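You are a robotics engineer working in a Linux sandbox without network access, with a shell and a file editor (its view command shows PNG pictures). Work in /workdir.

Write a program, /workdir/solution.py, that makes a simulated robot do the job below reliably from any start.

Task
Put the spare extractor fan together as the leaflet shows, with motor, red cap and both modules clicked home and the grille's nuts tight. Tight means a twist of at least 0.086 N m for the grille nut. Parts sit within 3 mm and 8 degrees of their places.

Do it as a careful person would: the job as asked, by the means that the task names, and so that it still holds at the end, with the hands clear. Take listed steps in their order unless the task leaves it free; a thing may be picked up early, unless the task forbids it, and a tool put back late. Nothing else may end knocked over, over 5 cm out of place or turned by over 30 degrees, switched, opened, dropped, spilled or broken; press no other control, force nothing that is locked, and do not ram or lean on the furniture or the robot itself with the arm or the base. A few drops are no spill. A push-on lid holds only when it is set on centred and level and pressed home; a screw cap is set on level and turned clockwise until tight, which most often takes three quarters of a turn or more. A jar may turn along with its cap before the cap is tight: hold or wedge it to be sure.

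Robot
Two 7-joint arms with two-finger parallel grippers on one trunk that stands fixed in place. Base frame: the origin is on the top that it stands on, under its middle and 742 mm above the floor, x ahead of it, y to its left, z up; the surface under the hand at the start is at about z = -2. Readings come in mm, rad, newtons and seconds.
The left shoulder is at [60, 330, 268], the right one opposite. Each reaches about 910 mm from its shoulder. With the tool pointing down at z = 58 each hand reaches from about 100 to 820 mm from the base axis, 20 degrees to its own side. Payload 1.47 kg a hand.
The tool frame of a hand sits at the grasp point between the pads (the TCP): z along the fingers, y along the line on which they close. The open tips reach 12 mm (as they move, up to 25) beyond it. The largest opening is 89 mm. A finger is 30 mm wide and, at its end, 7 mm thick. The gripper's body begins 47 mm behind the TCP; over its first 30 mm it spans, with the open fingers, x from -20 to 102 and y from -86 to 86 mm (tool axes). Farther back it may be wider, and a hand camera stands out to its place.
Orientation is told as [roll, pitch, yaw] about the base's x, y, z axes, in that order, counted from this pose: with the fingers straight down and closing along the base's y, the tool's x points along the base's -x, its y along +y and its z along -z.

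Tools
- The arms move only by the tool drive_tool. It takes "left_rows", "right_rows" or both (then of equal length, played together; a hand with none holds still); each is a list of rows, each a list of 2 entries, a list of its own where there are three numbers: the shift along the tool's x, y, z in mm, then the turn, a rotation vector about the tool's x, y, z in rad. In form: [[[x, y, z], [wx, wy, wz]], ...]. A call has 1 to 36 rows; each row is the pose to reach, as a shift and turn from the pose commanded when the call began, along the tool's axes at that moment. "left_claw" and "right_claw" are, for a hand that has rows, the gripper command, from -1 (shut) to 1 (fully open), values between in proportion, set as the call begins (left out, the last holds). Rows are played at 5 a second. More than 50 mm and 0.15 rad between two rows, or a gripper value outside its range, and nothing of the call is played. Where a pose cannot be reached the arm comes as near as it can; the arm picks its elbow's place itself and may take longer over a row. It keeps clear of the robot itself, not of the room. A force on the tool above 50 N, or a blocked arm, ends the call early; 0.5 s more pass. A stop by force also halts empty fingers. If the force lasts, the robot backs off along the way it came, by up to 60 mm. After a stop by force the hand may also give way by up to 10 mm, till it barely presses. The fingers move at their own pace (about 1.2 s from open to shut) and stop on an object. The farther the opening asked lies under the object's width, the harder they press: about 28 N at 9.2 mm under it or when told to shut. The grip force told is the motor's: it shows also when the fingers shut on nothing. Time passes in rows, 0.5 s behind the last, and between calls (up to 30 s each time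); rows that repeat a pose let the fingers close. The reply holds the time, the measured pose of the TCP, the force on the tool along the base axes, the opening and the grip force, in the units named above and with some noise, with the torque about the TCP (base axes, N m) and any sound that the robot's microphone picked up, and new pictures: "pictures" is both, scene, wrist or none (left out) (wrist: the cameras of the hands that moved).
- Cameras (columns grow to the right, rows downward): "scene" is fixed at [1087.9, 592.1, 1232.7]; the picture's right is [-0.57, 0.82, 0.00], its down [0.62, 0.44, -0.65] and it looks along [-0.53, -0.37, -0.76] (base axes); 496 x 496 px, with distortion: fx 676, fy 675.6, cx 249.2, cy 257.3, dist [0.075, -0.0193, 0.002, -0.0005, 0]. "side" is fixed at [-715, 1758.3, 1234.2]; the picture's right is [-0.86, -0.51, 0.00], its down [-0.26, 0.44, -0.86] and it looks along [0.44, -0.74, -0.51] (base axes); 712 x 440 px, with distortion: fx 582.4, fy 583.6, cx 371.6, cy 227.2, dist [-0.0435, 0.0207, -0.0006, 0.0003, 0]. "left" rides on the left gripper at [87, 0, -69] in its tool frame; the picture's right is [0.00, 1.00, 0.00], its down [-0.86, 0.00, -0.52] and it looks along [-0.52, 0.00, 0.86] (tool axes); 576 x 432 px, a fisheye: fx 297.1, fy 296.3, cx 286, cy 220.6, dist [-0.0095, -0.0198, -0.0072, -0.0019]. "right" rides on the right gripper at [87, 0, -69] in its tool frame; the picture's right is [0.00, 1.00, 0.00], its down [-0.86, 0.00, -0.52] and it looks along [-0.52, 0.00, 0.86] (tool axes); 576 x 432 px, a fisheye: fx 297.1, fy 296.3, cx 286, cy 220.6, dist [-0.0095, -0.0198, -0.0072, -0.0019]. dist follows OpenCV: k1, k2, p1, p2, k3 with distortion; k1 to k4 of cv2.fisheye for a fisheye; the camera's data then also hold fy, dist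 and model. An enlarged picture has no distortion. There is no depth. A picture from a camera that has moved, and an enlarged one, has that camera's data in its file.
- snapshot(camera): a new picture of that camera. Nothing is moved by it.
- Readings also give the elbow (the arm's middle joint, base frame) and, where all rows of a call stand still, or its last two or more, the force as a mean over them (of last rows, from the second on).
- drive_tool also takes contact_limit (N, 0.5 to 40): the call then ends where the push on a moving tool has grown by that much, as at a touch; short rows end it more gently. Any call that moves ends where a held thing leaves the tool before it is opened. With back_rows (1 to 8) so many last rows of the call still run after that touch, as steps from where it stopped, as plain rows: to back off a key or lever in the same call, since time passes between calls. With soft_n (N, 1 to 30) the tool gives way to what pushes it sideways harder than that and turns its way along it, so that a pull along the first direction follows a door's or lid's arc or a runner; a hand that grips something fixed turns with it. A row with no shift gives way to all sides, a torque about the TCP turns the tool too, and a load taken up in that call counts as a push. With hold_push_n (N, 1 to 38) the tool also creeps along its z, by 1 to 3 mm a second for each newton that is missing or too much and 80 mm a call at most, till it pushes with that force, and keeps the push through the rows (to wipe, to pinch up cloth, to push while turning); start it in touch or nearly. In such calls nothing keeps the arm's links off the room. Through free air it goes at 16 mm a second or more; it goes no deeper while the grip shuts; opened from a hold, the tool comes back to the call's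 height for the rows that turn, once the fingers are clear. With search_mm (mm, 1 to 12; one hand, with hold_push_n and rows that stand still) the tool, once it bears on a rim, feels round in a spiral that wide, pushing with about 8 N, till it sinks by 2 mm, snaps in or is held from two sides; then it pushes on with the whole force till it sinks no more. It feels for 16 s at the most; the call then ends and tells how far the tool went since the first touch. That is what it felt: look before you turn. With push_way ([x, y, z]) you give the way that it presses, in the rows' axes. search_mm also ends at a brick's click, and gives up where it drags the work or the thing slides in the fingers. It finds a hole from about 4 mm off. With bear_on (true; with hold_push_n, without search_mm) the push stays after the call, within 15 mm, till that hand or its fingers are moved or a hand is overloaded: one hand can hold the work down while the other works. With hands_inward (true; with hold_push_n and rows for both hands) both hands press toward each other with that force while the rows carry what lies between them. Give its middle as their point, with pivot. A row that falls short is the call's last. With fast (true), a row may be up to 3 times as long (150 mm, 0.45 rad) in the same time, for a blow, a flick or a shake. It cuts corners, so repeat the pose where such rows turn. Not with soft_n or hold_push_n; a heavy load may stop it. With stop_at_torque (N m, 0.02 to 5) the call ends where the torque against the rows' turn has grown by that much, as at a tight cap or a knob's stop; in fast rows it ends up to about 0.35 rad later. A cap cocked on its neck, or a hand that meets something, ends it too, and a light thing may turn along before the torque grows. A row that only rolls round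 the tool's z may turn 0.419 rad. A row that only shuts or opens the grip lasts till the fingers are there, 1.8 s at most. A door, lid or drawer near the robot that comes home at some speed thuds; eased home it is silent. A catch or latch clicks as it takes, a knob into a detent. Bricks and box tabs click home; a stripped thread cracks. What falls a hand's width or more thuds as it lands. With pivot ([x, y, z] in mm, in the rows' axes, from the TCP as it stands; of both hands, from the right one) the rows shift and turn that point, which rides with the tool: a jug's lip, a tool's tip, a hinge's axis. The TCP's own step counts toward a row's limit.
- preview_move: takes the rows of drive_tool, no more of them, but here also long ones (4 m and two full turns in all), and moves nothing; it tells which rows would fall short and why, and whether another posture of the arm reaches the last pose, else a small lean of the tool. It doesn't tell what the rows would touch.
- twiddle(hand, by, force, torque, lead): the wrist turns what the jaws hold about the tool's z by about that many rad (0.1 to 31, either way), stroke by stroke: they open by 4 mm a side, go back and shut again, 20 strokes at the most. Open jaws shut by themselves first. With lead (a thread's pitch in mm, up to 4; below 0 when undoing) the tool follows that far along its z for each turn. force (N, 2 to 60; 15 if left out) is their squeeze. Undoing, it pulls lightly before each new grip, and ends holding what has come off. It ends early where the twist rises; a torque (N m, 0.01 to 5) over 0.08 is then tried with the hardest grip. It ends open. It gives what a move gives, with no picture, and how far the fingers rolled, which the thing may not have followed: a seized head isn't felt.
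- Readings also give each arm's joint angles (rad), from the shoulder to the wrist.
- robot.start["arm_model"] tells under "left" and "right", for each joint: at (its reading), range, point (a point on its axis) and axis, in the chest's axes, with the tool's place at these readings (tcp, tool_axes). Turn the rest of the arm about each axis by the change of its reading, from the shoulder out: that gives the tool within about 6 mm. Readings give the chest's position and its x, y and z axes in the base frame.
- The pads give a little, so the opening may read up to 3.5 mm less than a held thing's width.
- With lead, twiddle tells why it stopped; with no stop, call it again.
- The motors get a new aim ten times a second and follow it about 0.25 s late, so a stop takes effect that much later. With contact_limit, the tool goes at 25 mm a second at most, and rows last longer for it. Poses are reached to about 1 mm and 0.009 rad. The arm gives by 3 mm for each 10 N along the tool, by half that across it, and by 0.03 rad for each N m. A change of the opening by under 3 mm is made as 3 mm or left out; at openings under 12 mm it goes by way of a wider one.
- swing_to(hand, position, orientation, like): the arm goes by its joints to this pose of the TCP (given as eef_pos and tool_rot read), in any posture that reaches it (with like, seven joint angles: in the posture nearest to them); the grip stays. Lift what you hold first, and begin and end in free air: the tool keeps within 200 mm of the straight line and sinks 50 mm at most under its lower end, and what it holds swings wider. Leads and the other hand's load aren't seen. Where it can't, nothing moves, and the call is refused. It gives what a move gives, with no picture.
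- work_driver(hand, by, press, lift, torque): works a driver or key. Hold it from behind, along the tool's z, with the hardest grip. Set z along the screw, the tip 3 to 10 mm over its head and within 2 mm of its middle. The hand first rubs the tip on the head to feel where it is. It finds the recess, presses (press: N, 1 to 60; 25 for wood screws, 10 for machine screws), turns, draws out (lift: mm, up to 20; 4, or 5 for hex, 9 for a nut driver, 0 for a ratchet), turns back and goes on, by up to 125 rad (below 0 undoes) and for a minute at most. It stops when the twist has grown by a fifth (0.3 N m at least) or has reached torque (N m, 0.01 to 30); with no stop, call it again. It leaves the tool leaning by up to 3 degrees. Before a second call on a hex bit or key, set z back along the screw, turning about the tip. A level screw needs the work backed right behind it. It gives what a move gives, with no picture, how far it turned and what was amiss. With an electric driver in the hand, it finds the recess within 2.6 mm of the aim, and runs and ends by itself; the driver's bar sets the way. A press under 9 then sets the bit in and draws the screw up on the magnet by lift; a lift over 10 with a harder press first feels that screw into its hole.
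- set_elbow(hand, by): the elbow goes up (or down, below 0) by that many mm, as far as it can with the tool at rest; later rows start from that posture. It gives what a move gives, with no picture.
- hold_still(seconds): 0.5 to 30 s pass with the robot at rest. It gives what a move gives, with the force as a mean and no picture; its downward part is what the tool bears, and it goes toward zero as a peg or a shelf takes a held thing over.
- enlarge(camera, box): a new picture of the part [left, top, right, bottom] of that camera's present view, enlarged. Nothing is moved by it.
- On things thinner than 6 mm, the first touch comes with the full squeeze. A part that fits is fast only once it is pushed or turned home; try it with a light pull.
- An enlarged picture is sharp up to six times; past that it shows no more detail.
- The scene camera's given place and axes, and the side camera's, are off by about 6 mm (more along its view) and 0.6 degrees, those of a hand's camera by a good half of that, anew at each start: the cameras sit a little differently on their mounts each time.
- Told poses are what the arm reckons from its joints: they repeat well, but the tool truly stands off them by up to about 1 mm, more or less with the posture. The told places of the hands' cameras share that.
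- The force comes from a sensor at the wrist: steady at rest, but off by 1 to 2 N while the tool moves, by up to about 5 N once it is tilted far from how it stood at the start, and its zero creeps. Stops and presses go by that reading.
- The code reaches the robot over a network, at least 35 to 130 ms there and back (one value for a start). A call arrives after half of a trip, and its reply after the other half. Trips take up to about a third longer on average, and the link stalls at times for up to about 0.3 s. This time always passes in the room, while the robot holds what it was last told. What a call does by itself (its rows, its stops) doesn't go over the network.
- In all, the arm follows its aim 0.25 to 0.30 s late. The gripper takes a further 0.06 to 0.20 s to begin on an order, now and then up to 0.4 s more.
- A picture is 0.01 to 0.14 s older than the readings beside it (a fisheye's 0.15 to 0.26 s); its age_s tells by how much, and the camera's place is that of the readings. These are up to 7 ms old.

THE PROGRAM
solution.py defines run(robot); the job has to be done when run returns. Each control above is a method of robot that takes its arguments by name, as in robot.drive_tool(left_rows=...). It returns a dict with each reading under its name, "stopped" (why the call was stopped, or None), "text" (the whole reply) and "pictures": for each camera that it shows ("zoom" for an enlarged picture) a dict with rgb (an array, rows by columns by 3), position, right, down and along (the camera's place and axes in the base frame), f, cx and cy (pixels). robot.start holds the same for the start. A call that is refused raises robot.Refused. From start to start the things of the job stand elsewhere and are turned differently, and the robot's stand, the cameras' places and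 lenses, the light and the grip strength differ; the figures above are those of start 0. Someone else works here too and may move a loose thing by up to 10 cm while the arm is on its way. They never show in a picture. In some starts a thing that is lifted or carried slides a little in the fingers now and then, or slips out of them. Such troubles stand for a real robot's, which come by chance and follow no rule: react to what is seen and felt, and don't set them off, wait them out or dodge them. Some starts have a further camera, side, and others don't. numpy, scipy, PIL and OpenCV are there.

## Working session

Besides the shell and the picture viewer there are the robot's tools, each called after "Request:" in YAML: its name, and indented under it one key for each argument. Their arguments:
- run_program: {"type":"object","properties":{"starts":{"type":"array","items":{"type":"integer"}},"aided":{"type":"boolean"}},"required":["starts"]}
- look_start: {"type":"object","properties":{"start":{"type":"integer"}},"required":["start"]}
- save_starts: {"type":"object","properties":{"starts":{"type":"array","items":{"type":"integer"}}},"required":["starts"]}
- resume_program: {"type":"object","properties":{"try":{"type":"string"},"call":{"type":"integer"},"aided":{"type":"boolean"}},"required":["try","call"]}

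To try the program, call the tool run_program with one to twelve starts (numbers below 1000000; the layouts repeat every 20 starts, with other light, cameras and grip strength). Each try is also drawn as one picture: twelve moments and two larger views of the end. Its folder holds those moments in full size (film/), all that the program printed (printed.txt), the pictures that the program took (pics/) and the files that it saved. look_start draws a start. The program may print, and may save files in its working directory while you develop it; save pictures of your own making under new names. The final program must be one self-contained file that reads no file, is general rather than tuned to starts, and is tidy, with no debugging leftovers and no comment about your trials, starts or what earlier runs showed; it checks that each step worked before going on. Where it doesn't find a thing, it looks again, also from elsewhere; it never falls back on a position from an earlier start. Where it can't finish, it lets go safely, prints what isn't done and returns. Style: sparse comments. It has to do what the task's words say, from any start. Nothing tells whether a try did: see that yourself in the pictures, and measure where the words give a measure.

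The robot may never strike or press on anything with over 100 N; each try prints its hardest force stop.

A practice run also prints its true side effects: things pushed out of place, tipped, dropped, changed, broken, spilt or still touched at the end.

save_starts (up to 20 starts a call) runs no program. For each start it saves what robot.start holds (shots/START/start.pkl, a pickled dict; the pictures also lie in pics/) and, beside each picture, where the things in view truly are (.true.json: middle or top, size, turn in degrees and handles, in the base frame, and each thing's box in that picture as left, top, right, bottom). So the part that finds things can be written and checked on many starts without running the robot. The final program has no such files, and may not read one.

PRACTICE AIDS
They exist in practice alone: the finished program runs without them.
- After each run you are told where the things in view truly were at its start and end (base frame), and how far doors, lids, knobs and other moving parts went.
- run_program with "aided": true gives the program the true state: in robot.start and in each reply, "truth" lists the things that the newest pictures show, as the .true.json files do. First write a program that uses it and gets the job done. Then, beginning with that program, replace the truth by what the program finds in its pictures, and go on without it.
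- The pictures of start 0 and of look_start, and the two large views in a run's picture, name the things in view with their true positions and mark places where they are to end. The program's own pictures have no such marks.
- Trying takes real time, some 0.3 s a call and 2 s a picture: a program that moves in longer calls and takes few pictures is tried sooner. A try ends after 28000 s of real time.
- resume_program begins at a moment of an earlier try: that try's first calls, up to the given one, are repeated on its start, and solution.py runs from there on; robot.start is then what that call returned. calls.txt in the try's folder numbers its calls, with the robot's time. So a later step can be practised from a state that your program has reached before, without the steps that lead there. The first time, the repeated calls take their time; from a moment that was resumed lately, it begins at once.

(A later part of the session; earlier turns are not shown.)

```bash
cd /workdir && ls && wc -l src/*.py && cat build.sh && cat src/a_geom.py src/b_models.py
```

```text
arm.py
base0.py
base1.py
build.sh
c1.py
c2.py
c3.py
c4.py
c5.py
c6.py
cal.pkl
dev.py
fitdim.py
lib.py
mont.py
pics
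rec.py
runs
shots
show.py
solution.py
src
start0
t0.py
t1.py
t2.py
t3.py
t4.py
t5.py
v
x0.npy
  115 src/a_geom.py
   95 src/b_models.py
  145 src/c_view.py
   65 src/d_find.py
   48 src/devtail.py
  134 src/e_hand.py
  274 src/f_job.py
    8 src/s009.py
   40 src/x1.py
   30 src/x2.py
  954 total
#!/bin/bash
# build.sh [tail files...] : lib.py = all clean pieces; solution.py = lib + given tails
cat src/[a-z]_*.py > lib.py
if [ "$1" != "" ]; then cat lib.py "$@" > solution.py; fi
"""Assemble the extractor fan: motor, impeller, cap, two modules, grille and two nuts.

Things are found by their colours, measured by fitting edge models to enlarged pictures of the
hand cameras, and put in place by touch. Lengths are in mm; a pose is a 4 x 4 matrix.
"""
from dataclasses import dataclass, field

import cv2
import numpy as np
from scipy.ndimage import uniform_filter1d
from scipy.optimize import least_squares
from scipy.spatial import ConvexHull
from scipy.spatial.transform import Rotation

PI = np.pi
inv = np.linalg.inv
norm = np.linalg.norm


class Mishap(Exception):
    """A step went wrong and may be tried again."""


class GiveUp(Exception):
    """The job cannot go on."""


# ---------------------------------------------------------------- geometry

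def frame(x=0, y=0, z=0, yaw=0, pitch=0, roll=0):
    pose = np.eye(4)
    pose[:3, :3] = Rotation.from_euler('xyz', [roll, pitch, yaw]).as_matrix()
    pose[:3, 3] = x, y, z
    return pose


FINGERS_DOWN = frame(pitch=PI)


def apply(pose, points):
    return np.asarray(points, float) @ pose[:3, :3].T + pose[:3, 3]


def wrap(angle, period=2 * PI):
    return (angle + period / 2) % period - period / 2


def yaw_of(pose):
    return np.arctan2(pose[1, 0], pose[0, 0])


def tilt_of(pose):
    return np.arccos(np.clip(pose[2, 2], -1, 1))


def nudged(pose, change, axes=np.eye(3)):
    """The pose shifted by change[:3] and turned about its origin by change[3:], in these axes."""
    out = pose.copy()
    out[:3, :3] = Rotation.from_rotvec(axes @ change[3:]).as_matrix() @ pose[:3, :3]
    out[:3, 3] += axes @ change[:3]
    return out


def gap(a, b):
    return norm(a[:2, 3] - b[:2, 3])


def ring(r, z, x=0, y=0, n=40):
    """Edge points of a circle, each with its tangent."""
    a = np.linspace(0, 2 * PI, n, endpoint=False)
    return np.c_[x + r * np.cos(a), y + r * np.sin(a), z + 0 * a, -np.sin(a), np.cos(a), 0 * a]


def line(a, b, n):
    way = np.subtract(b, a)
    return np.c_[a + np.linspace(0.1, 0.9, n)[:, None] * way, np.tile(way / norm(way), (n, 1))]


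def corners(a, b, z, x=0, y=0):
    return np.array([[x + i * a / 2, y + j * b / 2, z] for i, j in ((-1, -1), (1, -1), (1, 1), (-1, 1))])


def outline(a, b, z, x=0, y=0, n=10):
    c = corners(a, b, z, x, y)
    return np.vstack([line(c[i - 1], c[i], n) for i in range(4)])


def box_edges(a, b, z0, z1, x=0, y=0, n=10):
    uprights = [line(p, q, n) for p, q in zip(corners(a, b, z0, x, y), corners(a, b, z1, x, y))]
    return np.vstack([outline(a, b, z0, x, y, n), outline(a, b, z1, x, y, n), *uprights])


def hull(*points):
    """A convex solid, given by its bounding planes."""
    return np.unique(ConvexHull(np.vstack([p[:, :3] for p in points])).equations.round(5), axis=0)


def box(a, b, z0, z1, x=0, y=0):
    return hull(corners(a, b, z0, x, y), corners(a, b, z1, x, y))


def drum(r, z0, z1, x=0, y=0):
    return hull(ring(r, z0, x, y, 24), ring(r, z1, x, y, 24))


def hidden(points, eye, solids, margin):
    """Which points lie behind one of the solids, grown by the margin, as seen from the eye."""
    out = np.zeros(len(points), bool)
    for planes in solids:
        slope = (eye - points) @ planes[:, :3].T + 1e-9
        t = (margin - points @ planes[:, :3].T - planes[:, 3]) / slope
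        out |= np.where(slope < 0, t, 0).max(1).clip(0) < np.where(slope > 0, t, 1).min(1)
    return out


# ---------------------------------------------------------------- the fan's parts

TRAY = 4
DECK = 50
LID = 78
STUD_TIP = 90
STUDS = ((-55, 74), (55, -74))


def hue(degrees, width):
    def cue(rgb):
        h, s, v = cv2.split(cv2.cvtColor(rgb / 255, cv2.COLOR_RGB2HSV))
        return np.clip(2 - abs(wrap(h - degrees, 360)) / width, 0, 1) * np.clip(5 * s - 1.25, 0, 1) * (v > 0.1)
    return cue


def darkness(rgb):
    return -np.log(rgb.max(2) + 10)


def yellowness(rgb):
    return np.log((rgb[..., :2].min(2) + 10) / (rgb[..., 2] + 10)).clip(0.05)


@dataclass
class Blob:
    """From above, the cue is stronger at the inner radius than at the outer one."""
    cue: callable
    height: float
    inner: float
    outer: float


@dataclass(eq=False)
class Shape:
    """A thing's looks, with its origin in the middle of its underside."""
    name: str
    radius: float
    height: float
    period: float
    blob: Blob
    edges: list
    solids: list
    tubes: list = field(default_factory=list)

    def middle(self, pose):
        return apply(pose, [0, 0, self.height / 2])

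    def seen_edges(self, pose, view):
        eye = apply(inv(pose), view.eye)
        edges = list(self.edges)
        for r, z0, z1 in self.tubes:
            if norm(eye[:2]) > 1.5 * r:
                for side in (-1, 1):
                    a = np.arctan2(eye[1], eye[0]) + side * np.arccos(r / norm(eye[:2]))
                    x, y = r * np.cos(a), r * np.sin(a)
                    edges.append(line([x, y, z0], [x, y, z1], int((z1 - z0) / 2.5)))
        edges = np.vstack(edges)
        edges = edges[~hidden(edges[:, :3], eye, self.solids, -0.15)]
        return edges[view.sees(apply(pose, edges[:, :3]))]


def module(name, length, cue):
    return Shape(name, np.hypot(length, 24) / 2, 34, PI, Blob(cue, 24, 11, length / 2 + 13),
                 [box_edges(length, 24, 0, 33, n=12), ring(5, 33.8, n=16)], [box(length, 24, 0, 33)])


def blades():
    blade = np.array([[18, -8.2, 3.5], [42.8, -13.2, 1.8], [42.8, 13.2, 10.8], [18, 8.2, 9.1]])
    return [line(*apply(frame(yaw=2 * PI * k / 7), blade[i:i + 2]), 5) for k in range(7) for i in range(3)]


HOUSING = Shape('housing', 121, DECK, 2 * PI, Blob(darkness, DECK, 42, 54),
                [outline(150, 190, DECK, n=22), ring(48, DECK), outline(53, 33, DECK + 0.4, y=73),
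                 outline(41, 33, DECK + 0.4, y=-73), outline(19, 10, DECK + 0.4, x=-59.5, n=5)],
                [box(150, 190, 0, DECK)] + [drum(5, DECK, STUD_TIP, *s) for s in STUDS])
MOTOR = Shape('motor', 24, 62, 2 * PI, Blob(yellowness, 34, 4, 13),
              [ring(19.3, 0.5), ring(19, 30), ring(7, 32, n=24), ring(3.2, 62, n=12),
               box_edges(6, 8.8, 6, 24, x=-21.4, n=5)],
              [drum(20, 0.5, 29), drum(7, 29, 32), drum(4, 32, 61), box(6, 8.8, 6, 24, x=-21.4)],
              [(20, 1, 29), (4, 33, 61)])
IMPELLER = Shape('impeller', 45, 22, 2 * PI / 7, Blob(hue(174, 12), 10, 24, 52),
                 [ring(18.9, 21.7), ring(4.3, 21.5, n=20), *blades()], [drum(18.9, 0, 21.5)])
CAP = Shape('red cap', 12, 15.6, 0, Blob(hue(357, 9), 8, 10, 16),
            [ring(12, 0), ring(12, 10)], [drum(12, 0, 10)], [(12, 0, 10)])
TIMER = module('timer module', 44, hue(217, 12))
SENSOR = module('damp sensor module', 32, hue(122, 16))
GRILLE = Shape('grille', 121, 44, PI, Blob(darkness, 28, 46, 54),
               [outline(150, 190, 28, n=30), ring(49.5, 28)] + [ring(3.6, 28, *s, n=12) for s in STUDS],
               [box(150, 190, 0, 28), drum(20, 28, 44)])
NUT = Shape('nut', 13, 16, 0, Blob(darkness, 8, 11, 17),
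            [ring(12.9, 0.1), ring(13, 14.5), ring(11.5, 16)], [hull(ring(13, 0.2), ring(13, 14.5), ring(11.5, 16))],
            [(13.2, 1, 14)])
```

```bash
cd /workdir && cat src/c_view.py src/d_find.py
```

```text
# ---------------------------------------------------------------- measuring in pictures

def camera_pose(picture):
    pose = np.eye(4)
    pose[:3] = np.column_stack([picture[k] for k in ('right', 'down', 'along', 'position')])
    return pose


class View:
    """A picture, the pose of its camera and the solids (with their poses) that block the sight."""

    def __init__(self, picture, pose, blockers=()):
        self.picture, self.pose, self.blockers = picture, pose, list(blockers)
        self.rgb = picture['rgb']

    @property
    def eye(self):
        return self.pose[:3, 3]

    def project(self, points):
        pic = self.picture
        q = (np.atleast_2d(points) - self.eye) @ self.pose[:3, :3]
        if pic.get('model') == 'fisheye':
            r = np.hypot(q[:, 0], q[:, 1]) + 1e-9
            angle = np.minimum(np.arctan2(r, q[:, 2]), 1.3)
            scale = angle * np.polyval([*pic['dist'][::-1], 1], angle ** 2) / r
        else:
            scale = 1 / np.maximum(q[:, 2], 1)
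        return q[:, :2] * scale[:, None] * [pic['f'], pic.get('fy', pic['f'])] + [pic['cx'], pic['cy']]

    def sees(self, points):
        uv, rays = self.project(points), points - self.eye
        seen = (uv > 5).all(1) & (uv < np.subtract(self.rgb.shape[1::-1], 6)).all(1)
        seen &= rays @ self.pose[:3, 2] > np.cos(1.0) * norm(rays, axis=1)
        for solids, pose in self.blockers:
            back = inv(pose)
            seen[seen] = ~hidden(apply(back, points[seen]), apply(back, self.eye), solids, 0.6)
        return seen

    def colours(self, points):
        at = self.project(points)[None].astype(np.float32)
        return cv2.remap(self.rgb, at, None, cv2.INTER_LINEAR)[0].astype(np.float32)

    def pixels_per_mm(self, point):
        return self.picture['f'] / max((point - self.eye) @ self.pose[:3, 2], 20)

    def project_edges(self, edges, pose):
        """Pixels and pixel normals of a shape's edge points."""
        uv = self.project(apply(pose, edges[:, :3]))
        way = self.project(apply(pose, edges[:, :3] + 0.1 * edges[:, 3:])) - uv
        return uv, np.c_[-way[:, 1], way[:, 0]] / (norm(way, axis=1)[:, None] + 1e-9)

    def edge_maps(self, scale):
        """How clearly the shrunk picture shows an edge, for each of 12 normal directions."""
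        small = cv2.resize(self.tones(), None, fx=scale, fy=scale, interpolation=cv2.INTER_AREA)
        gx, gy = cv2.Sobel(small, -1, 1, 0) / 4, cv2.Sobel(small, -1, 0, 1) / 4
        maps = np.array([norm(gx * np.cos(a) + gy * np.sin(a), axis=2) for a in np.arange(12) * PI / 12])
        maps = (maps - 1.2 * np.roll(maps, 6, 0)).clip(0)
        return (maps / (maps + 25)).astype(np.float32)

    def tones(self):
        # The root evens out the contrast of dark and bright things.
        return cv2.GaussianBlur(20 * np.sqrt(self.rgb.astype(np.float32) + 10), (0, 0), 0.8)

    def nearest_edges(self, uv, normals, reach):
        """Sub-pixel edges along the normals, and whether each is a clear one."""
        steps = np.arange(-np.ceil(reach) - 2, np.ceil(reach) + 2.1, 0.5)
        tones, profile = self.tones(), 0
        for aside in (-3, -1.5, 0, 1.5, 3):
            start = uv + aside * normals[:, ::-1] * [-1, 1]
            at = (start[:, None] + steps[:, None] * normals[:, None]).astype(np.float32)
            profile = profile + cv2.remap(tones, at, None, cv2.INTER_LINEAR, borderMode=cv2.BORDER_REPLICATE) / 5
        rise, steps = norm(profile[:, 4:] - profile[:, :-4], axis=2), steps[3:-3]
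        before, here, after = rise[:, :-2], rise[:, 1:-1], rise[:, 2:]
        merit = (here >= before) * (here > after) * here * np.exp(-(steps / reach) ** 2)
        best = np.arange(len(uv)), merit.argmax(1)
        a, b, c = before[best], here[best], after[best]
        offset = steps[best[1]] + 0.25 * np.clip((a - c) / (a - 2 * b + c - 1e-6), -1, 1)
        return uv + offset[:, None] * normals, (merit[best] > 0) & (b > 7)


def search(shape, view, poses, reach, cell, axes=np.eye(3)[:2]):
    """The best match among the poses, each shifted over a grid along two axes."""
    middle = shape.middle(poses[0])
    scale = min(1, 1 / (cell * view.pixels_per_mm(middle)))
    maps = view.edge_maps(scale)
    maps[:, [0, -1]] = maps[:, :, [0, -1]] = 0
    steps = np.arange(-reach, reach + 0.01, cell)
    shifts = np.dstack(np.meshgrid(steps, steps)).reshape(-1, 2)
    best = 0, poses[0]
    for pose in poses:
        edges = shape.seen_edges(pose, view)
        if len(edges) < 15:
            continue
        uv, normals = view.project_edges(edges, pose)
        points = apply(pose, edges[:, :3])
        slopes = np.array([view.project(points + axis) - uv for axis in axes])
        at = ((uv + 0.5 + np.tensordot(shifts, slopes, 1)) * scale).astype(int)
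        way = np.round(np.arctan2(normals[:, 1], normals[:, 0]) * 12 / PI).astype(int) % 12
        merit = maps[way, at[..., 1].clip(0, maps.shape[1] - 1), at[..., 0].clip(0, maps.shape[2] - 1)].mean(1)
        if merit.max() > best[0]:
            best = merit.max(), frame(*shifts[merit.argmax()] @ axes) @ pose
    return best[1]


def refine(shape, views, pose, spread, cell=1.0, axes=np.eye(3)):
    """Fit the pose to the edges in the views; also gives the share of the edges that match.

    spread tells how far each of the three shifts and three turns may be off.
    """
    spread, change, share = np.array(spread, float), np.zeros(6), 0
    spread[5] *= bool(shape.period)
    for reach in (2 * cell, cell, 0.6, 0.4):
        now, matches, total = nudged(pose, change * spread, axes), [], 0
        for view in views:
            edges = shape.seen_edges(now, view)
            if len(edges) < 15:
                return now, 0
            density = view.pixels_per_mm(shape.middle(now))
            uv, normals = view.project_edges(edges, now)
            found, clear = view.nearest_edges(uv, normals, max(2, reach * density))
            matches.append((view, edges[clear, :3], found[clear], normals[clear], max(1.2, 0.4 * density)))
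            total += len(edges)

        def misfit(c):
            trial = nudged(pose, c * spread, axes)
            return np.concatenate([((v.project(apply(trial, p)) - uv) * n).sum(1) / unit
                                   for v, p, uv, n, unit in matches])

        for _ in range(4):
            error = misfit(change)
            slope = np.column_stack([(misfit(change + 1e-3 * e) - error) / 1e-3 for e in np.eye(6)])
            weighted = slope.T / (1 + (error / reach) ** 2)
            change = change - np.linalg.solve(weighted @ slope + np.eye(6), weighted @ error + change)
        share = (abs(misfit(change)) < 1).sum() / total
    return nudged(pose, change * spread, axes), share


def turned(shape, pose, span, cell):
    """The pose turned about the upright through its middle, in steps over the span."""
    count = int(span * max(shape.radius, shape.height / 2) / cell / 1.5) // 2 * 2 + 1
    middle = frame(*shape.middle(pose))
    return [middle @ frame(yaw=span * (k - count // 2) / count) @ inv(middle) @ pose for k in range(count)]


def spots(shape, views, level):
    """Places on the level where the shape's colour stands out in all the views, the likeliest first."""
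    blob, cell = shape.blob, 2
    grid = np.dstack(np.meshgrid(np.arange(80, 700, cell), np.arange(-640, 640, cell), level + blob.height))
    points, merits = grid.reshape(-1, 3), []
    for view in views:
        uv = view.project(points).reshape(*grid.shape[:2], 2).astype(np.float32)
        cue = cv2.GaussianBlur(blob.cue(view.rgb.astype(np.float32)), (0, 0), 0.8)
        cue = cv2.remap(cue, uv, None, cv2.INTER_LINEAR, borderMode=cv2.BORDER_REPLICATE)
        inner, outer = (np.array([np.roll(cue, p[:2].round().astype(int), (0, 1)) for p in ring(r / cell, 0, n=20)])
                        for r in (blob.inner, blob.outer))
        merit = cv2.GaussianBlur(np.tanh((inner - outer) / 0.15).mean(0), (0, 0), (blob.outer - blob.inner) / 12)
        coarse = grid[2::5, 2::5]
        seen = view.sees(coarse.reshape(-1, 3)).reshape(coarse.shape[:2]).repeat(5, 0).repeat(5, 1)
        merits.append(np.where(seen, cv2.dilate(merit, np.ones((int(blob.inner / 16) * 2 + 3,) * 2)), np.nan))
    merit = np.nan_to_num(merits, nan=0.5).min(0) + 0.2 * np.nan_to_num(merits, nan=-0.5).mean(0)
    merit = cv2.GaussianBlur(merit, (0, 0), 1.5)
    found = []
    while merit.max() > 0.42 and len(found) < 5:
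        found.append(points[merit.argmax(), :2])
        merit[norm(grid[..., :2] - found[-1], axis=2) < blob.outer + 8] = 0
    return [frame(*xy, level) for xy in found]


def plug_turn(view, pose):
    """The turn that brings the motor's plug to where the view shows orange."""
    around = ring(22.3, 24, n=120)[:, :3] * [-1, -1, 1]
    rgb = view.colours(apply(pose, around))
    orange = ((rgb[:, 0] - rgb[:, 2]) / (rgb[:, 0] + rgb[:, 2] + 30)).clip(0) ** 2
    return frame(yaw=2 * PI * uniform_filter1d(orange, 7, mode='wrap').argmax() / len(around))


def match(shape, view, guess, reach, span=2 * PI, heights=(0,)):
    """The upright pose near the guess that fits the view best, and the share of its edges that match."""
    cell = np.clip(shape.radius / 40, 1, 2.5)
    poses = [frame(z=z) @ p for z in heights for p in turned(shape, guess, min(span, shape.period), cell)]
    pose = search(shape, view, poses, reach, cell)
    if shape is MOTOR and span > PI:
        pose = search(shape, view, turned(shape, pose @ plug_turn(view, pose), 0.5, cell), 2, cell)
    return refine(shape, [view], pose, [5, 5, 1 + np.ptp(heights) / 4, 0.005, 0.005, 0.1], cell)


def sunk(pose, view, z):
    """The pose moved along the line of sight to that height."""
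    ray = pose[:3, 3] - view.eye
    return frame(*ray * (z - pose[2, 3]) / ray[2]) @ pose


def solve_mount(views, fits):
    """The camera's error on its mount that makes all the fits one level housing.

    Also gives that housing and the misfit that is left.
    """
    marks = corners(150, 190, DECK)

    def misfit(c):
        error, housing = nudged(np.eye(4), c[:6]), frame(*c[6:])
        offsets = [(View(v.picture, v.pose @ error).project(apply(housing, marks)) - v.project(apply(fit, marks)))
                   / v.pixels_per_mm(fit[:3, 3]) for v, fit in zip(views, fits)]
        return np.r_[np.ravel(offsets), c[:3] / 20, c[3:6] / 0.025]

    best = least_squares(misfit, np.r_[np.zeros(6), fits[0][:3, 3], yaw_of(fits[0])], x_scale='jac')
    return nudged(np.eye(4), best.x[:6]), frame(*best.x[6:]), best.fun[:-6].std()
```

```bash
cd /workdir && cat src/e_hand.py src/f_job.py
```

```text
# ---------------------------------------------------------------- the hands

def tool_pose(aim):
    return frame(*aim) @ FINGERS_DOWN


def tip_reach(opening):
    """How far the finger tips stand out beyond the TCP."""
    return np.sqrt(55 ** 2 - (opening / 2 - 9) ** 2) - 30.3


def gripper_solids(opening):
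    tip, solids = tip_reach(opening), [box(64, 110, -150, -46)]
    for side in (-1, 1):
        solids += [box(30, 7, tip - 45, tip, y=side * (opening / 2 + 3.5)),
                   box(28, 13, tip - 45, tip - 9, y=side * (opening / 2 + 6.5)),
                   hull(corners(32, 18, tip - 37, y=side * (opening / 2 + 10)), corners(32, 70, -50, y=side * 48))]
    return solids


HAND_BULK = [box(30, 84, -47, 25), box(40, 140, -80, -15), box(130, 60, -110, -47, x=45)]


class Hand:
    """One arm with its camera. aim is the commanded x, y, z, yaw, pitch and roll."""

    def __init__(self, robot, name):
        self.robot, self.name = robot, name
        self.side = 1 if name == 'left' else -1
        self.shoulder = np.array([60, 330 * self.side])
        self.sounds = []
        self.read(robot.start)
        self.aim = np.zeros(6)
        self.take_aim_from_reading()
        wound = robot.start[name + '_joint angles'][6] + PI - self.wrist_turn(self.aim[:2], self.aim[3])
        self.aim[3] += self.side * 2 * PI * round(wound / 2 / PI)
        self.table = None
        self.lens = robot.start['pictures'].get(name) or robot.snapshot(camera=name)['pictures'][name]
        self.mount = inv(self.tool) @ camera_pose(self.lens)
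        self.mount_error = np.eye(4)

    def read(self, reply):
        self.reply = reply
        self.at = np.r_[reply[self.name + '_eef_pos'], reply[self.name + '_tool_rot'][::-1]]
        self.tool = tool_pose(self.at)
        self.opening = reply[self.name + '_width']
        self.force = np.array(reply.get(self.name + '_mean force', reply[self.name + '_wrist_force']))
        if reply.get('heard'):
            self.sounds.append(str(reply['heard']))
        return reply['stopped']

    def miss(self):
        off = self.at - self.aim
        return np.r_[off[:3], wrap(off[3:])]

    def take_aim_from_reading(self):
        self.aim, self.free_moves = self.aim + self.miss(), 0

    def drive(self, rows, opening=None, **options):
        if opening is not None:
            options[self.name + '_claw'] = float(np.clip(opening / 44.5 - 1, -1, 1))
        return self.read(self.robot.drive_tool(**{self.name + '_rows': rows}, **options))

    def wrist_turn(self, xy, yaw):
        """How far the wrist stands from its stop, where the camera faces the shoulder."""
        way = xy - self.shoulder
        return self.side * (yaw - np.arctan2(way[1], way[0]))

    def aim_for(self, x, y, z, yaw, pitch=0, roll=0):
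        """That aim, with the yaw wound so that the wrist stays within its range."""
        yaws = [w for w in wrap(yaw) + 2 * PI * np.arange(-2, 3) if -0.3 < self.wrist_turn([x, y], w) < 6.2]
        return np.array([x, y, z, min(yaws, key=lambda w: abs(w - self.aim[3])), pitch, roll])

    def aim_at(self, tool):
        angles = Rotation.from_matrix((tool @ FINGERS_DOWN)[:3, :3]).as_euler('xyz')
        return self.aim_for(*tool[:3, 3], *angles[::-1])

    def path(self, aims, step, turn):
        path = [self.aim]
        for aim in aims:
            way = aim - path[-1]
            count = int(max(norm(way[:3]) / step, norm(way[3:]) / turn)) + 1
            path += list(np.linspace(path[-1], aim, count + 1)[1:])
        return path[1:]

    def rows(self, path):
        moves = [inv(tool_pose(self.aim)) @ tool_pose(aim) for aim in path]
        return [[m[:3, 3].tolist(), Rotation.from_matrix(m[:3, :3]).as_rotvec().tolist()] for m in moves]

    def reaches(self, *aims):
        reply = self.robot.preview_move(**{self.name + '_rows': self.rows(self.path(aims, 150, 0.6))})
        return 'fall short' not in reply['text']

    def go(self, *aims, step=40, settle=0, **options):
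        """Move through the aims; gives the reason if the move was stopped."""
        path = self.path(aims, step, 0.12) + [aims[-1]] * settle
        for first in range(0, len(path), 36):
            stopped = self.drive(self.rows(path[first:first + 36]), **options)
            self.aim = path[first:first + 36][-1]
            if not stopped and (norm(self.miss()[:3]) > 6 or norm(self.miss()[3:]) > 0.06):
                stopped = 'out of reach'
            if stopped:
                self.take_aim_from_reading()
                return stopped
        if 'contact_limit' not in options:
            # Readings scatter round the commanded pose, so their running mean recovers it.
            self.free_moves += 1
            self.aim = self.aim + self.miss() / self.free_moves
        return None

    def at_height(self, z):
        return np.r_[self.aim[:2], z, self.aim[3:]]

    def stay(self, rows=1, **options):
        stopped = self.drive([[[0, 0, 0], [0, 0, 0]]] * rows, **options)
        if stopped or 'hold_push_n' in options:
            self.take_aim_from_reading()
        return stopped

    def view(self, picture):
        return View(picture, camera_pose(picture) @ self.mount_error, [(gripper_solids(self.opening), self.tool)])

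    def snapshot(self):
        return self.view(self.robot.snapshot(camera=self.name)['pictures'][self.name])

    def zoom(self, point, radius):
        """An enlarged picture of what lies within the radius round the point."""
        wide = View(self.lens, self.tool @ self.mount @ self.mount_error)
        half = np.clip(self.lens['f'] * np.arctan(radius / norm(point - wide.eye)), 24, 185)
        middle = np.clip(wide.project(point)[0], half, np.subtract(wide.rgb.shape[1::-1], half + 1))
        area = [int(v) for v in np.r_[middle - half, middle + half]]
        return self.view(self.robot.enlarge(camera=self.name, box=area)['pictures']['zoom'])


# ---------------------------------------------------------------- the job

HIGH = 300
CARRY = 104
TIPS = 24.5


@dataclass(eq=False)
class Step:
    """A part and its seat in the housing.

    entry: how far over its seat it meets the rim; tips: the height of the finger tips on it;
    grips: its width for each turn of the hand against it.
    """
    name: str
    shape: Shape
    seat: np.ndarray
    fastening: str
    entry: float
    tips: float
    grips: dict


def all_round(width):
    return {k * PI / 6: width for k in range(12)}


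def across(length):
    return {0: 24, PI: 24, PI / 2: length, -PI / 2: length}


STEPS = [Step('motor', MOTOR, frame(z=4), 'click', 14, 18, {a + b: 40 for a in (0, PI) for b in (0, -0.4, 0.4)}),
         Step('impeller', IMPELLER, frame(z=36), 'rest', 30, 13, all_round(37.3)),
         Step('red cap', CAP, frame(z=58.5), 'click', 7.5, 2.5, all_round(24)),
         Step('damp sensor module', SENSOR, frame(0, -73, 36), 'click', 14, 20, across(32)),
         Step('timer module', TIMER, frame(0, 73, 36), 'click', 14, 20, across(44)),
         Step('grille', GRILLE, frame(z=DECK), 'rest', 12, 31, {0.64: 40, 0.64 + PI: 40}),
         Step('first nut', NUT, frame(*STUDS[0], LID), 'thread', 12, 3, all_round(26)),
         Step('second nut', NUT, frame(*STUDS[1], LID), 'thread', 12, 3, all_round(26))]


class Job:
    def __init__(self, robot):
        self.robot = robot
        self.left, self.right = Hand(robot, 'left'), Hand(robot, 'right')
        self.housing = None
        self.done = []

    def other(self, hand):
        return self.left if hand is self.right else self.right

    def assembly(self):
        if self.housing is None:
            return []
        return [(HOUSING.solids, self.housing)] + [(s.shape.solids, self.housing @ s.seat) for s in self.done]

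    # -- moving

    def move(self, hand, *aims, **options):
        stopped = hand.go(*aims, **options)
        if stopped:
            raise Mishap(f'the {hand.name} hand was stopped: {stopped}')

    def travel(self, hand, aim, height=0, **options):
        """Up, across and down."""
        height = max(height, aim[2], min(hand.aim[2], HIGH))
        self.move(hand, hand.at_height(height), np.r_[aim[:2], height, aim[3:]], aim, settle=2, **options)

    def park(self, hand):
        aim = hand.aim_for(320, 440 * hand.side, HIGH, 0.8 * hand.side)
        if norm(aim - hand.aim) > 5:
            self.travel(hand, aim, opening=89)

    def strain(self, hand, aim):
        """How awkward a pose is: near the robot, the housing, the leaflet's side or the wrist's stops."""
        camera = apply(frame(*aim), [-100, 0, 0])[:2]
        posts = norm(camera - [[60, 330], [60, -330], [-20, 0]], axis=1)
        turn = hand.wrist_turn(aim[:2], aim[3])
        strain = np.sum((170 - posts).clip(0) / 15) + max(0, camera[0] - self.housing[0, 3] - 70) / 25
        strain += 6 * max(0, 0.3 - turn, turn - 5.7)
        wrist = apply(frame(*aim), [0, 0, 247])
        strain += max(0, 135 - np.hypot(norm(wrist[:2] - hand.shoulder) - 76, wrist[2] - 268)) / 3
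        marks = np.vstack([outline(150, 190, DECK)[:, :3], corners(150, 190, DECK), np.c_[STUDS, [STUD_TIP] * 2]])
        marks = apply(inv(tool_pose(aim)) @ self.housing, marks)
        room = min((marks @ p[:, :3].T + p[:, 3]).max(1).min() for p in HAND_BULK)
        return strain + max(0, 6 - room) / 3

    # -- looking

    def survey(self, hand, shape, levels, first_y):
        """Places where the shape may be, seen from one viewpoint after the other."""
        for x, y in ((335, first_y), (335, 230 - first_y), (400, 400), (300, first_y - 60), (335, -130)):
            views = []
            for aside in (-70, 70):
                side = hand.side * (y + aside)
                yaw = np.arctan2(side - hand.shoulder[1], x - 60) + 0.3 * hand.side if y > 200 else 0
                self.travel(hand, hand.aim_for(x, side, HIGH, yaw, 0.18), opening=89)
                views.append(hand.snapshot())
                if shape is not HOUSING:
                    views[-1].blockers += self.assembly()
            for level in levels:
                yield from spots(shape, views, level)

    def find_housing(self, hand):
        for spot in self.survey(hand, HOUSING, [-5], 60):
            pose, share = match(HOUSING, hand.zoom(HOUSING.middle(spot), 150), spot, 15, heights=(-14, 0, 14))
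            if share > 0.66:
                self.housing = pose
                return
        raise GiveUp('the housing was not found')

    def calibrate(self, hand):
        """Learn how the camera sits on its mount, and the table's height, from views of the housing."""
        for _ in range(4):
            if self.housing is None:
                self.find_housing(hand)
            views, fits = [], []
            for yaw, pitch, aside in ((0.1, 0.45, 0), (1.3, 0, 50), (2.6, 0, -50)):
                x, y, _ = apply(frame(*self.housing[:2, 3], 0, yaw * hand.side), [15, aside * hand.side, 0])
                self.travel(hand, hand.aim_for(x, y, 170, yaw * hand.side, pitch), opening=89)
                views.append(hand.zoom(apply(self.housing, [0, 0, DECK]), 130))
                views[-1].blockers += self.assembly()[1:]
                fits.append(match(HOUSING, views[-1], self.housing, 25, 0.2, range(-30, 31, 6)))
            error, self.housing, misfit = solve_mount(views, [pose for pose, _ in fits])
            if misfit < 0.5 and min(share for _, share in fits) > 0.7:
                hand.mount_error, hand.table = hand.mount_error @ error, self.housing[2, 3]
                return
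            self.housing = None
        raise GiveUp(f'the {hand.name} camera could not be calibrated')

    def locate_housing(self, hand, blockers=()):
        """Measure the housing afresh; once the grille covers it, by the grille."""
        covered = any(step.shape is GRILLE for step in self.done)
        shape, base = (GRILLE, frame(z=DECK)) if covered else (HOUSING, frame())
        view = hand.snapshot()
        view.blockers += [*blockers, *(b for b in self.assembly()[1:] if b[0] is not GRILLE.solids)]
        guess = frame(*self.housing[:2, 3], hand.table, yaw_of(self.housing)) @ base
        for reach, span in ((8, 0.12), (30, 0.5)):
            pose, share = match(shape, view, guess, reach, span)
            if share > 0.75:
                self.housing = frame(*pose[:3, 3], yaw_of(pose)) @ inv(base)
                return
        raise Mishap('the housing is not where it was')

    def find_part(self, hand, shape):
        for spot in self.survey(hand, shape, [hand.table + TRAY], 230):
            pose, share = match(shape, hand.zoom(shape.middle(spot), shape.radius + 35), spot, 12)
            if share > 0.6:
                return pose
        raise GiveUp(f'the {shape.name} was not found')

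    def look_in_hand(self, hand, shape, held, watcher=None):
        """The part's pose in the tool frame, measured afresh."""
        pose, axes = hand.tool @ held, hand.tool[:3, :3]
        view = (watcher or hand).zoom(shape.middle(pose), max(shape.radius, shape.height / 2) + 14)
        pose, share = refine(shape, [view], pose, [1, 0.3, 0.2, 0.005, 0.02, 0.03], 1, axes)
        if share < 0.6:
            raise Mishap(f'the {shape.name} does not sit right in the fingers')
        return inv(hand.tool) @ pose

    # -- taking

    def seat_aims(self, hand, step, held):
        """The ways to hold the part in its seat, each with a cost for going against the housing's way round."""
        count = {0: 12, IMPELLER.period: 14, PI: 2}.get(step.shape.period, 1)
        for k in range(count):
            goal = self.housing @ step.seat @ frame(yaw=2 * PI * k / count)
            yield frame(yaw=2 * PI * k / count), hand.aim_at(goal @ inv(held)), 3 * (count == 2 and k)

    def best_seating(self, hand, step, held, yaw):
        return min(((cost + self.strain(hand, aim) + 0.3 * abs(aim[3] - yaw), turn)
                    for turn, aim, cost in self.seat_aims(hand, step, held)), key=lambda way: way[0])

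    def grip_aim(self, hand, step, pose, turn, lean, height=0):
        tips = max(step.tips + 8 * abs(lean), 1.5 + 15 * abs(lean), height)
        at_tips = frame(*pose[:3, 3], yaw_of(pose) + turn) @ frame(z=tips, pitch=lean)
        return hand.aim_at(at_tips @ frame(z=TIPS) @ FINGERS_DOWN)

    def best_grip(self, hand, step, pose):
        """The hand's turn against the part, and the lean that it needs close to its shoulder."""
        def cost(grip):
            aim = self.grip_aim(hand, step, pose, *grip)
            return (self.strain(hand, aim) + self.best_seating(hand, step, inv(tool_pose(aim)) @ pose, aim[3])[0]
                    + 0.15 * abs(aim[3] - hand.aim[3]) + 2.5 * bool(grip[1]) + 6 * abs(grip[1]))

        grips = [(turn, lean) for turn in step.grips for lean in (0, 0.12, -0.12, -0.2, -0.28, -0.36)]
        for grip in sorted(grips, key=cost)[:12]:
            aim = self.grip_aim(hand, step, pose, *grip)
            if hand.reaches(np.r_[aim[:2], hand.aim[2], aim[3:]], aim):
                return grip
        raise GiveUp(f'the {step.name} is out of reach')

    def take(self, hand, step):
        shape = step.shape
        pose = self.find_part(hand, shape)
        if shape.period == PI:
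            pose = frame(*pose[:3, 3], wrap(yaw_of(pose), PI))
        turn, lean = self.best_grip(hand, step, pose)
        width = step.grips[turn]

        def over(height):
            return self.grip_aim(hand, step, pose, turn, lean, height)

        self.travel(hand, over(165), opening=89)
        views = [hand.zoom(shape.middle(pose), shape.radius + 22)]
        pose, share = match(shape, views[0], pose, 8, 0.3)
        if share > 0.6:
            self.move(hand, over(shape.height + 12), settle=2)
            views.append(hand.zoom(shape.middle(pose), shape.radius + 22))
            pose, share = max((refine(shape, views, sunk(pose, views[0], z), [2, 2, 1, 0.02, 0.02, 0.05])
                               for z in (hand.table, hand.table + TRAY)), key=lambda fit: fit[1])
        if share < 0.6:
            raise Mishap(f'the {shape.name} is not where it was')
        self.move(hand, over(shape.height + 5), opening=width + 20, settle=3)
        hand.go(over(step.tips), step=5, contact_limit=6)
        if hand.at[2] > over(step.tips)[2] + 2:
            raise Mishap(f'the fingers met something on their way to the {shape.name}')
        hand.stay(2, opening=width - 12)
        if abs(hand.opening - width + 1) > 3:
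            raise Mishap(f'the fingers missed the {shape.name}')
        held = inv(hand.tool) @ frame(*pose[:3, 3], yaw_of(pose))
        held[1, 3] = 0
        return held if shape is GRILLE else self.look_in_hand(hand, shape, held)

    # -- putting in place

    def height_over_seat(self, hand, step, held):
        return (hand.tool @ held)[2, 3] - (self.housing @ step.seat)[2, 3]

    def insert(self, hand, step, held):
        shape = step.shape
        turn = self.best_seating(hand, step, held, hand.aim[3])[1]

        def over(height):
            return hand.aim_at(frame(z=height) @ self.housing @ step.seat @ turn @ inv(held))

        self.travel(hand, over(CARRY - step.seat[2, 3]), step=25)
        for height in (max(step.entry + 8, DECK + 6 - step.seat[2, 3]), step.entry + 3, step.entry + 3):
            if shape is GRILLE:
                held = self.look_in_hand(hand, shape, held, self.other(hand))
            else:
                self.locate_housing(hand, [(shape.solids, hand.tool @ held)])
            self.move(hand, over(height), step=15, settle=2)
            if shape is not GRILLE:
                held = self.look_in_hand(hand, shape, held)
                self.locate_housing(hand, [(shape.solids, hand.tool @ held)])
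            hand.go(over(step.entry + 3), step=5, contact_limit=4)
            hand.go(over(-2), step=1.5, contact_limit=4)
            if self.height_over_seat(hand, step, held) < step.entry - 2.5:
                return held
            self.move(hand, over(step.entry + 3), settle=2)
        raise Mishap(f'the {step.name} did not go in')

    def fit(self, step):
        hand = self.left if step.seat[2, 3] < DECK or step.shape is CAP else self.right
        self.park(self.other(hand))
        if hand.table is None:
            self.calibrate(hand)
        held = self.take(hand, step)
        held = self.insert(hand, step, held)
        if step.fastening == 'click':
            hand.stay(8, hold_push_n=25)
        hand.stay(2, opening=hand.opening + 9)
        self.move(hand, hand.at_height(170), settle=2)
        self.locate_housing(hand)
        self.done.append(step)

    def work(self):
        for step in STEPS:
            self.fit(step)


def run(robot):
    Job(robot).work()
```

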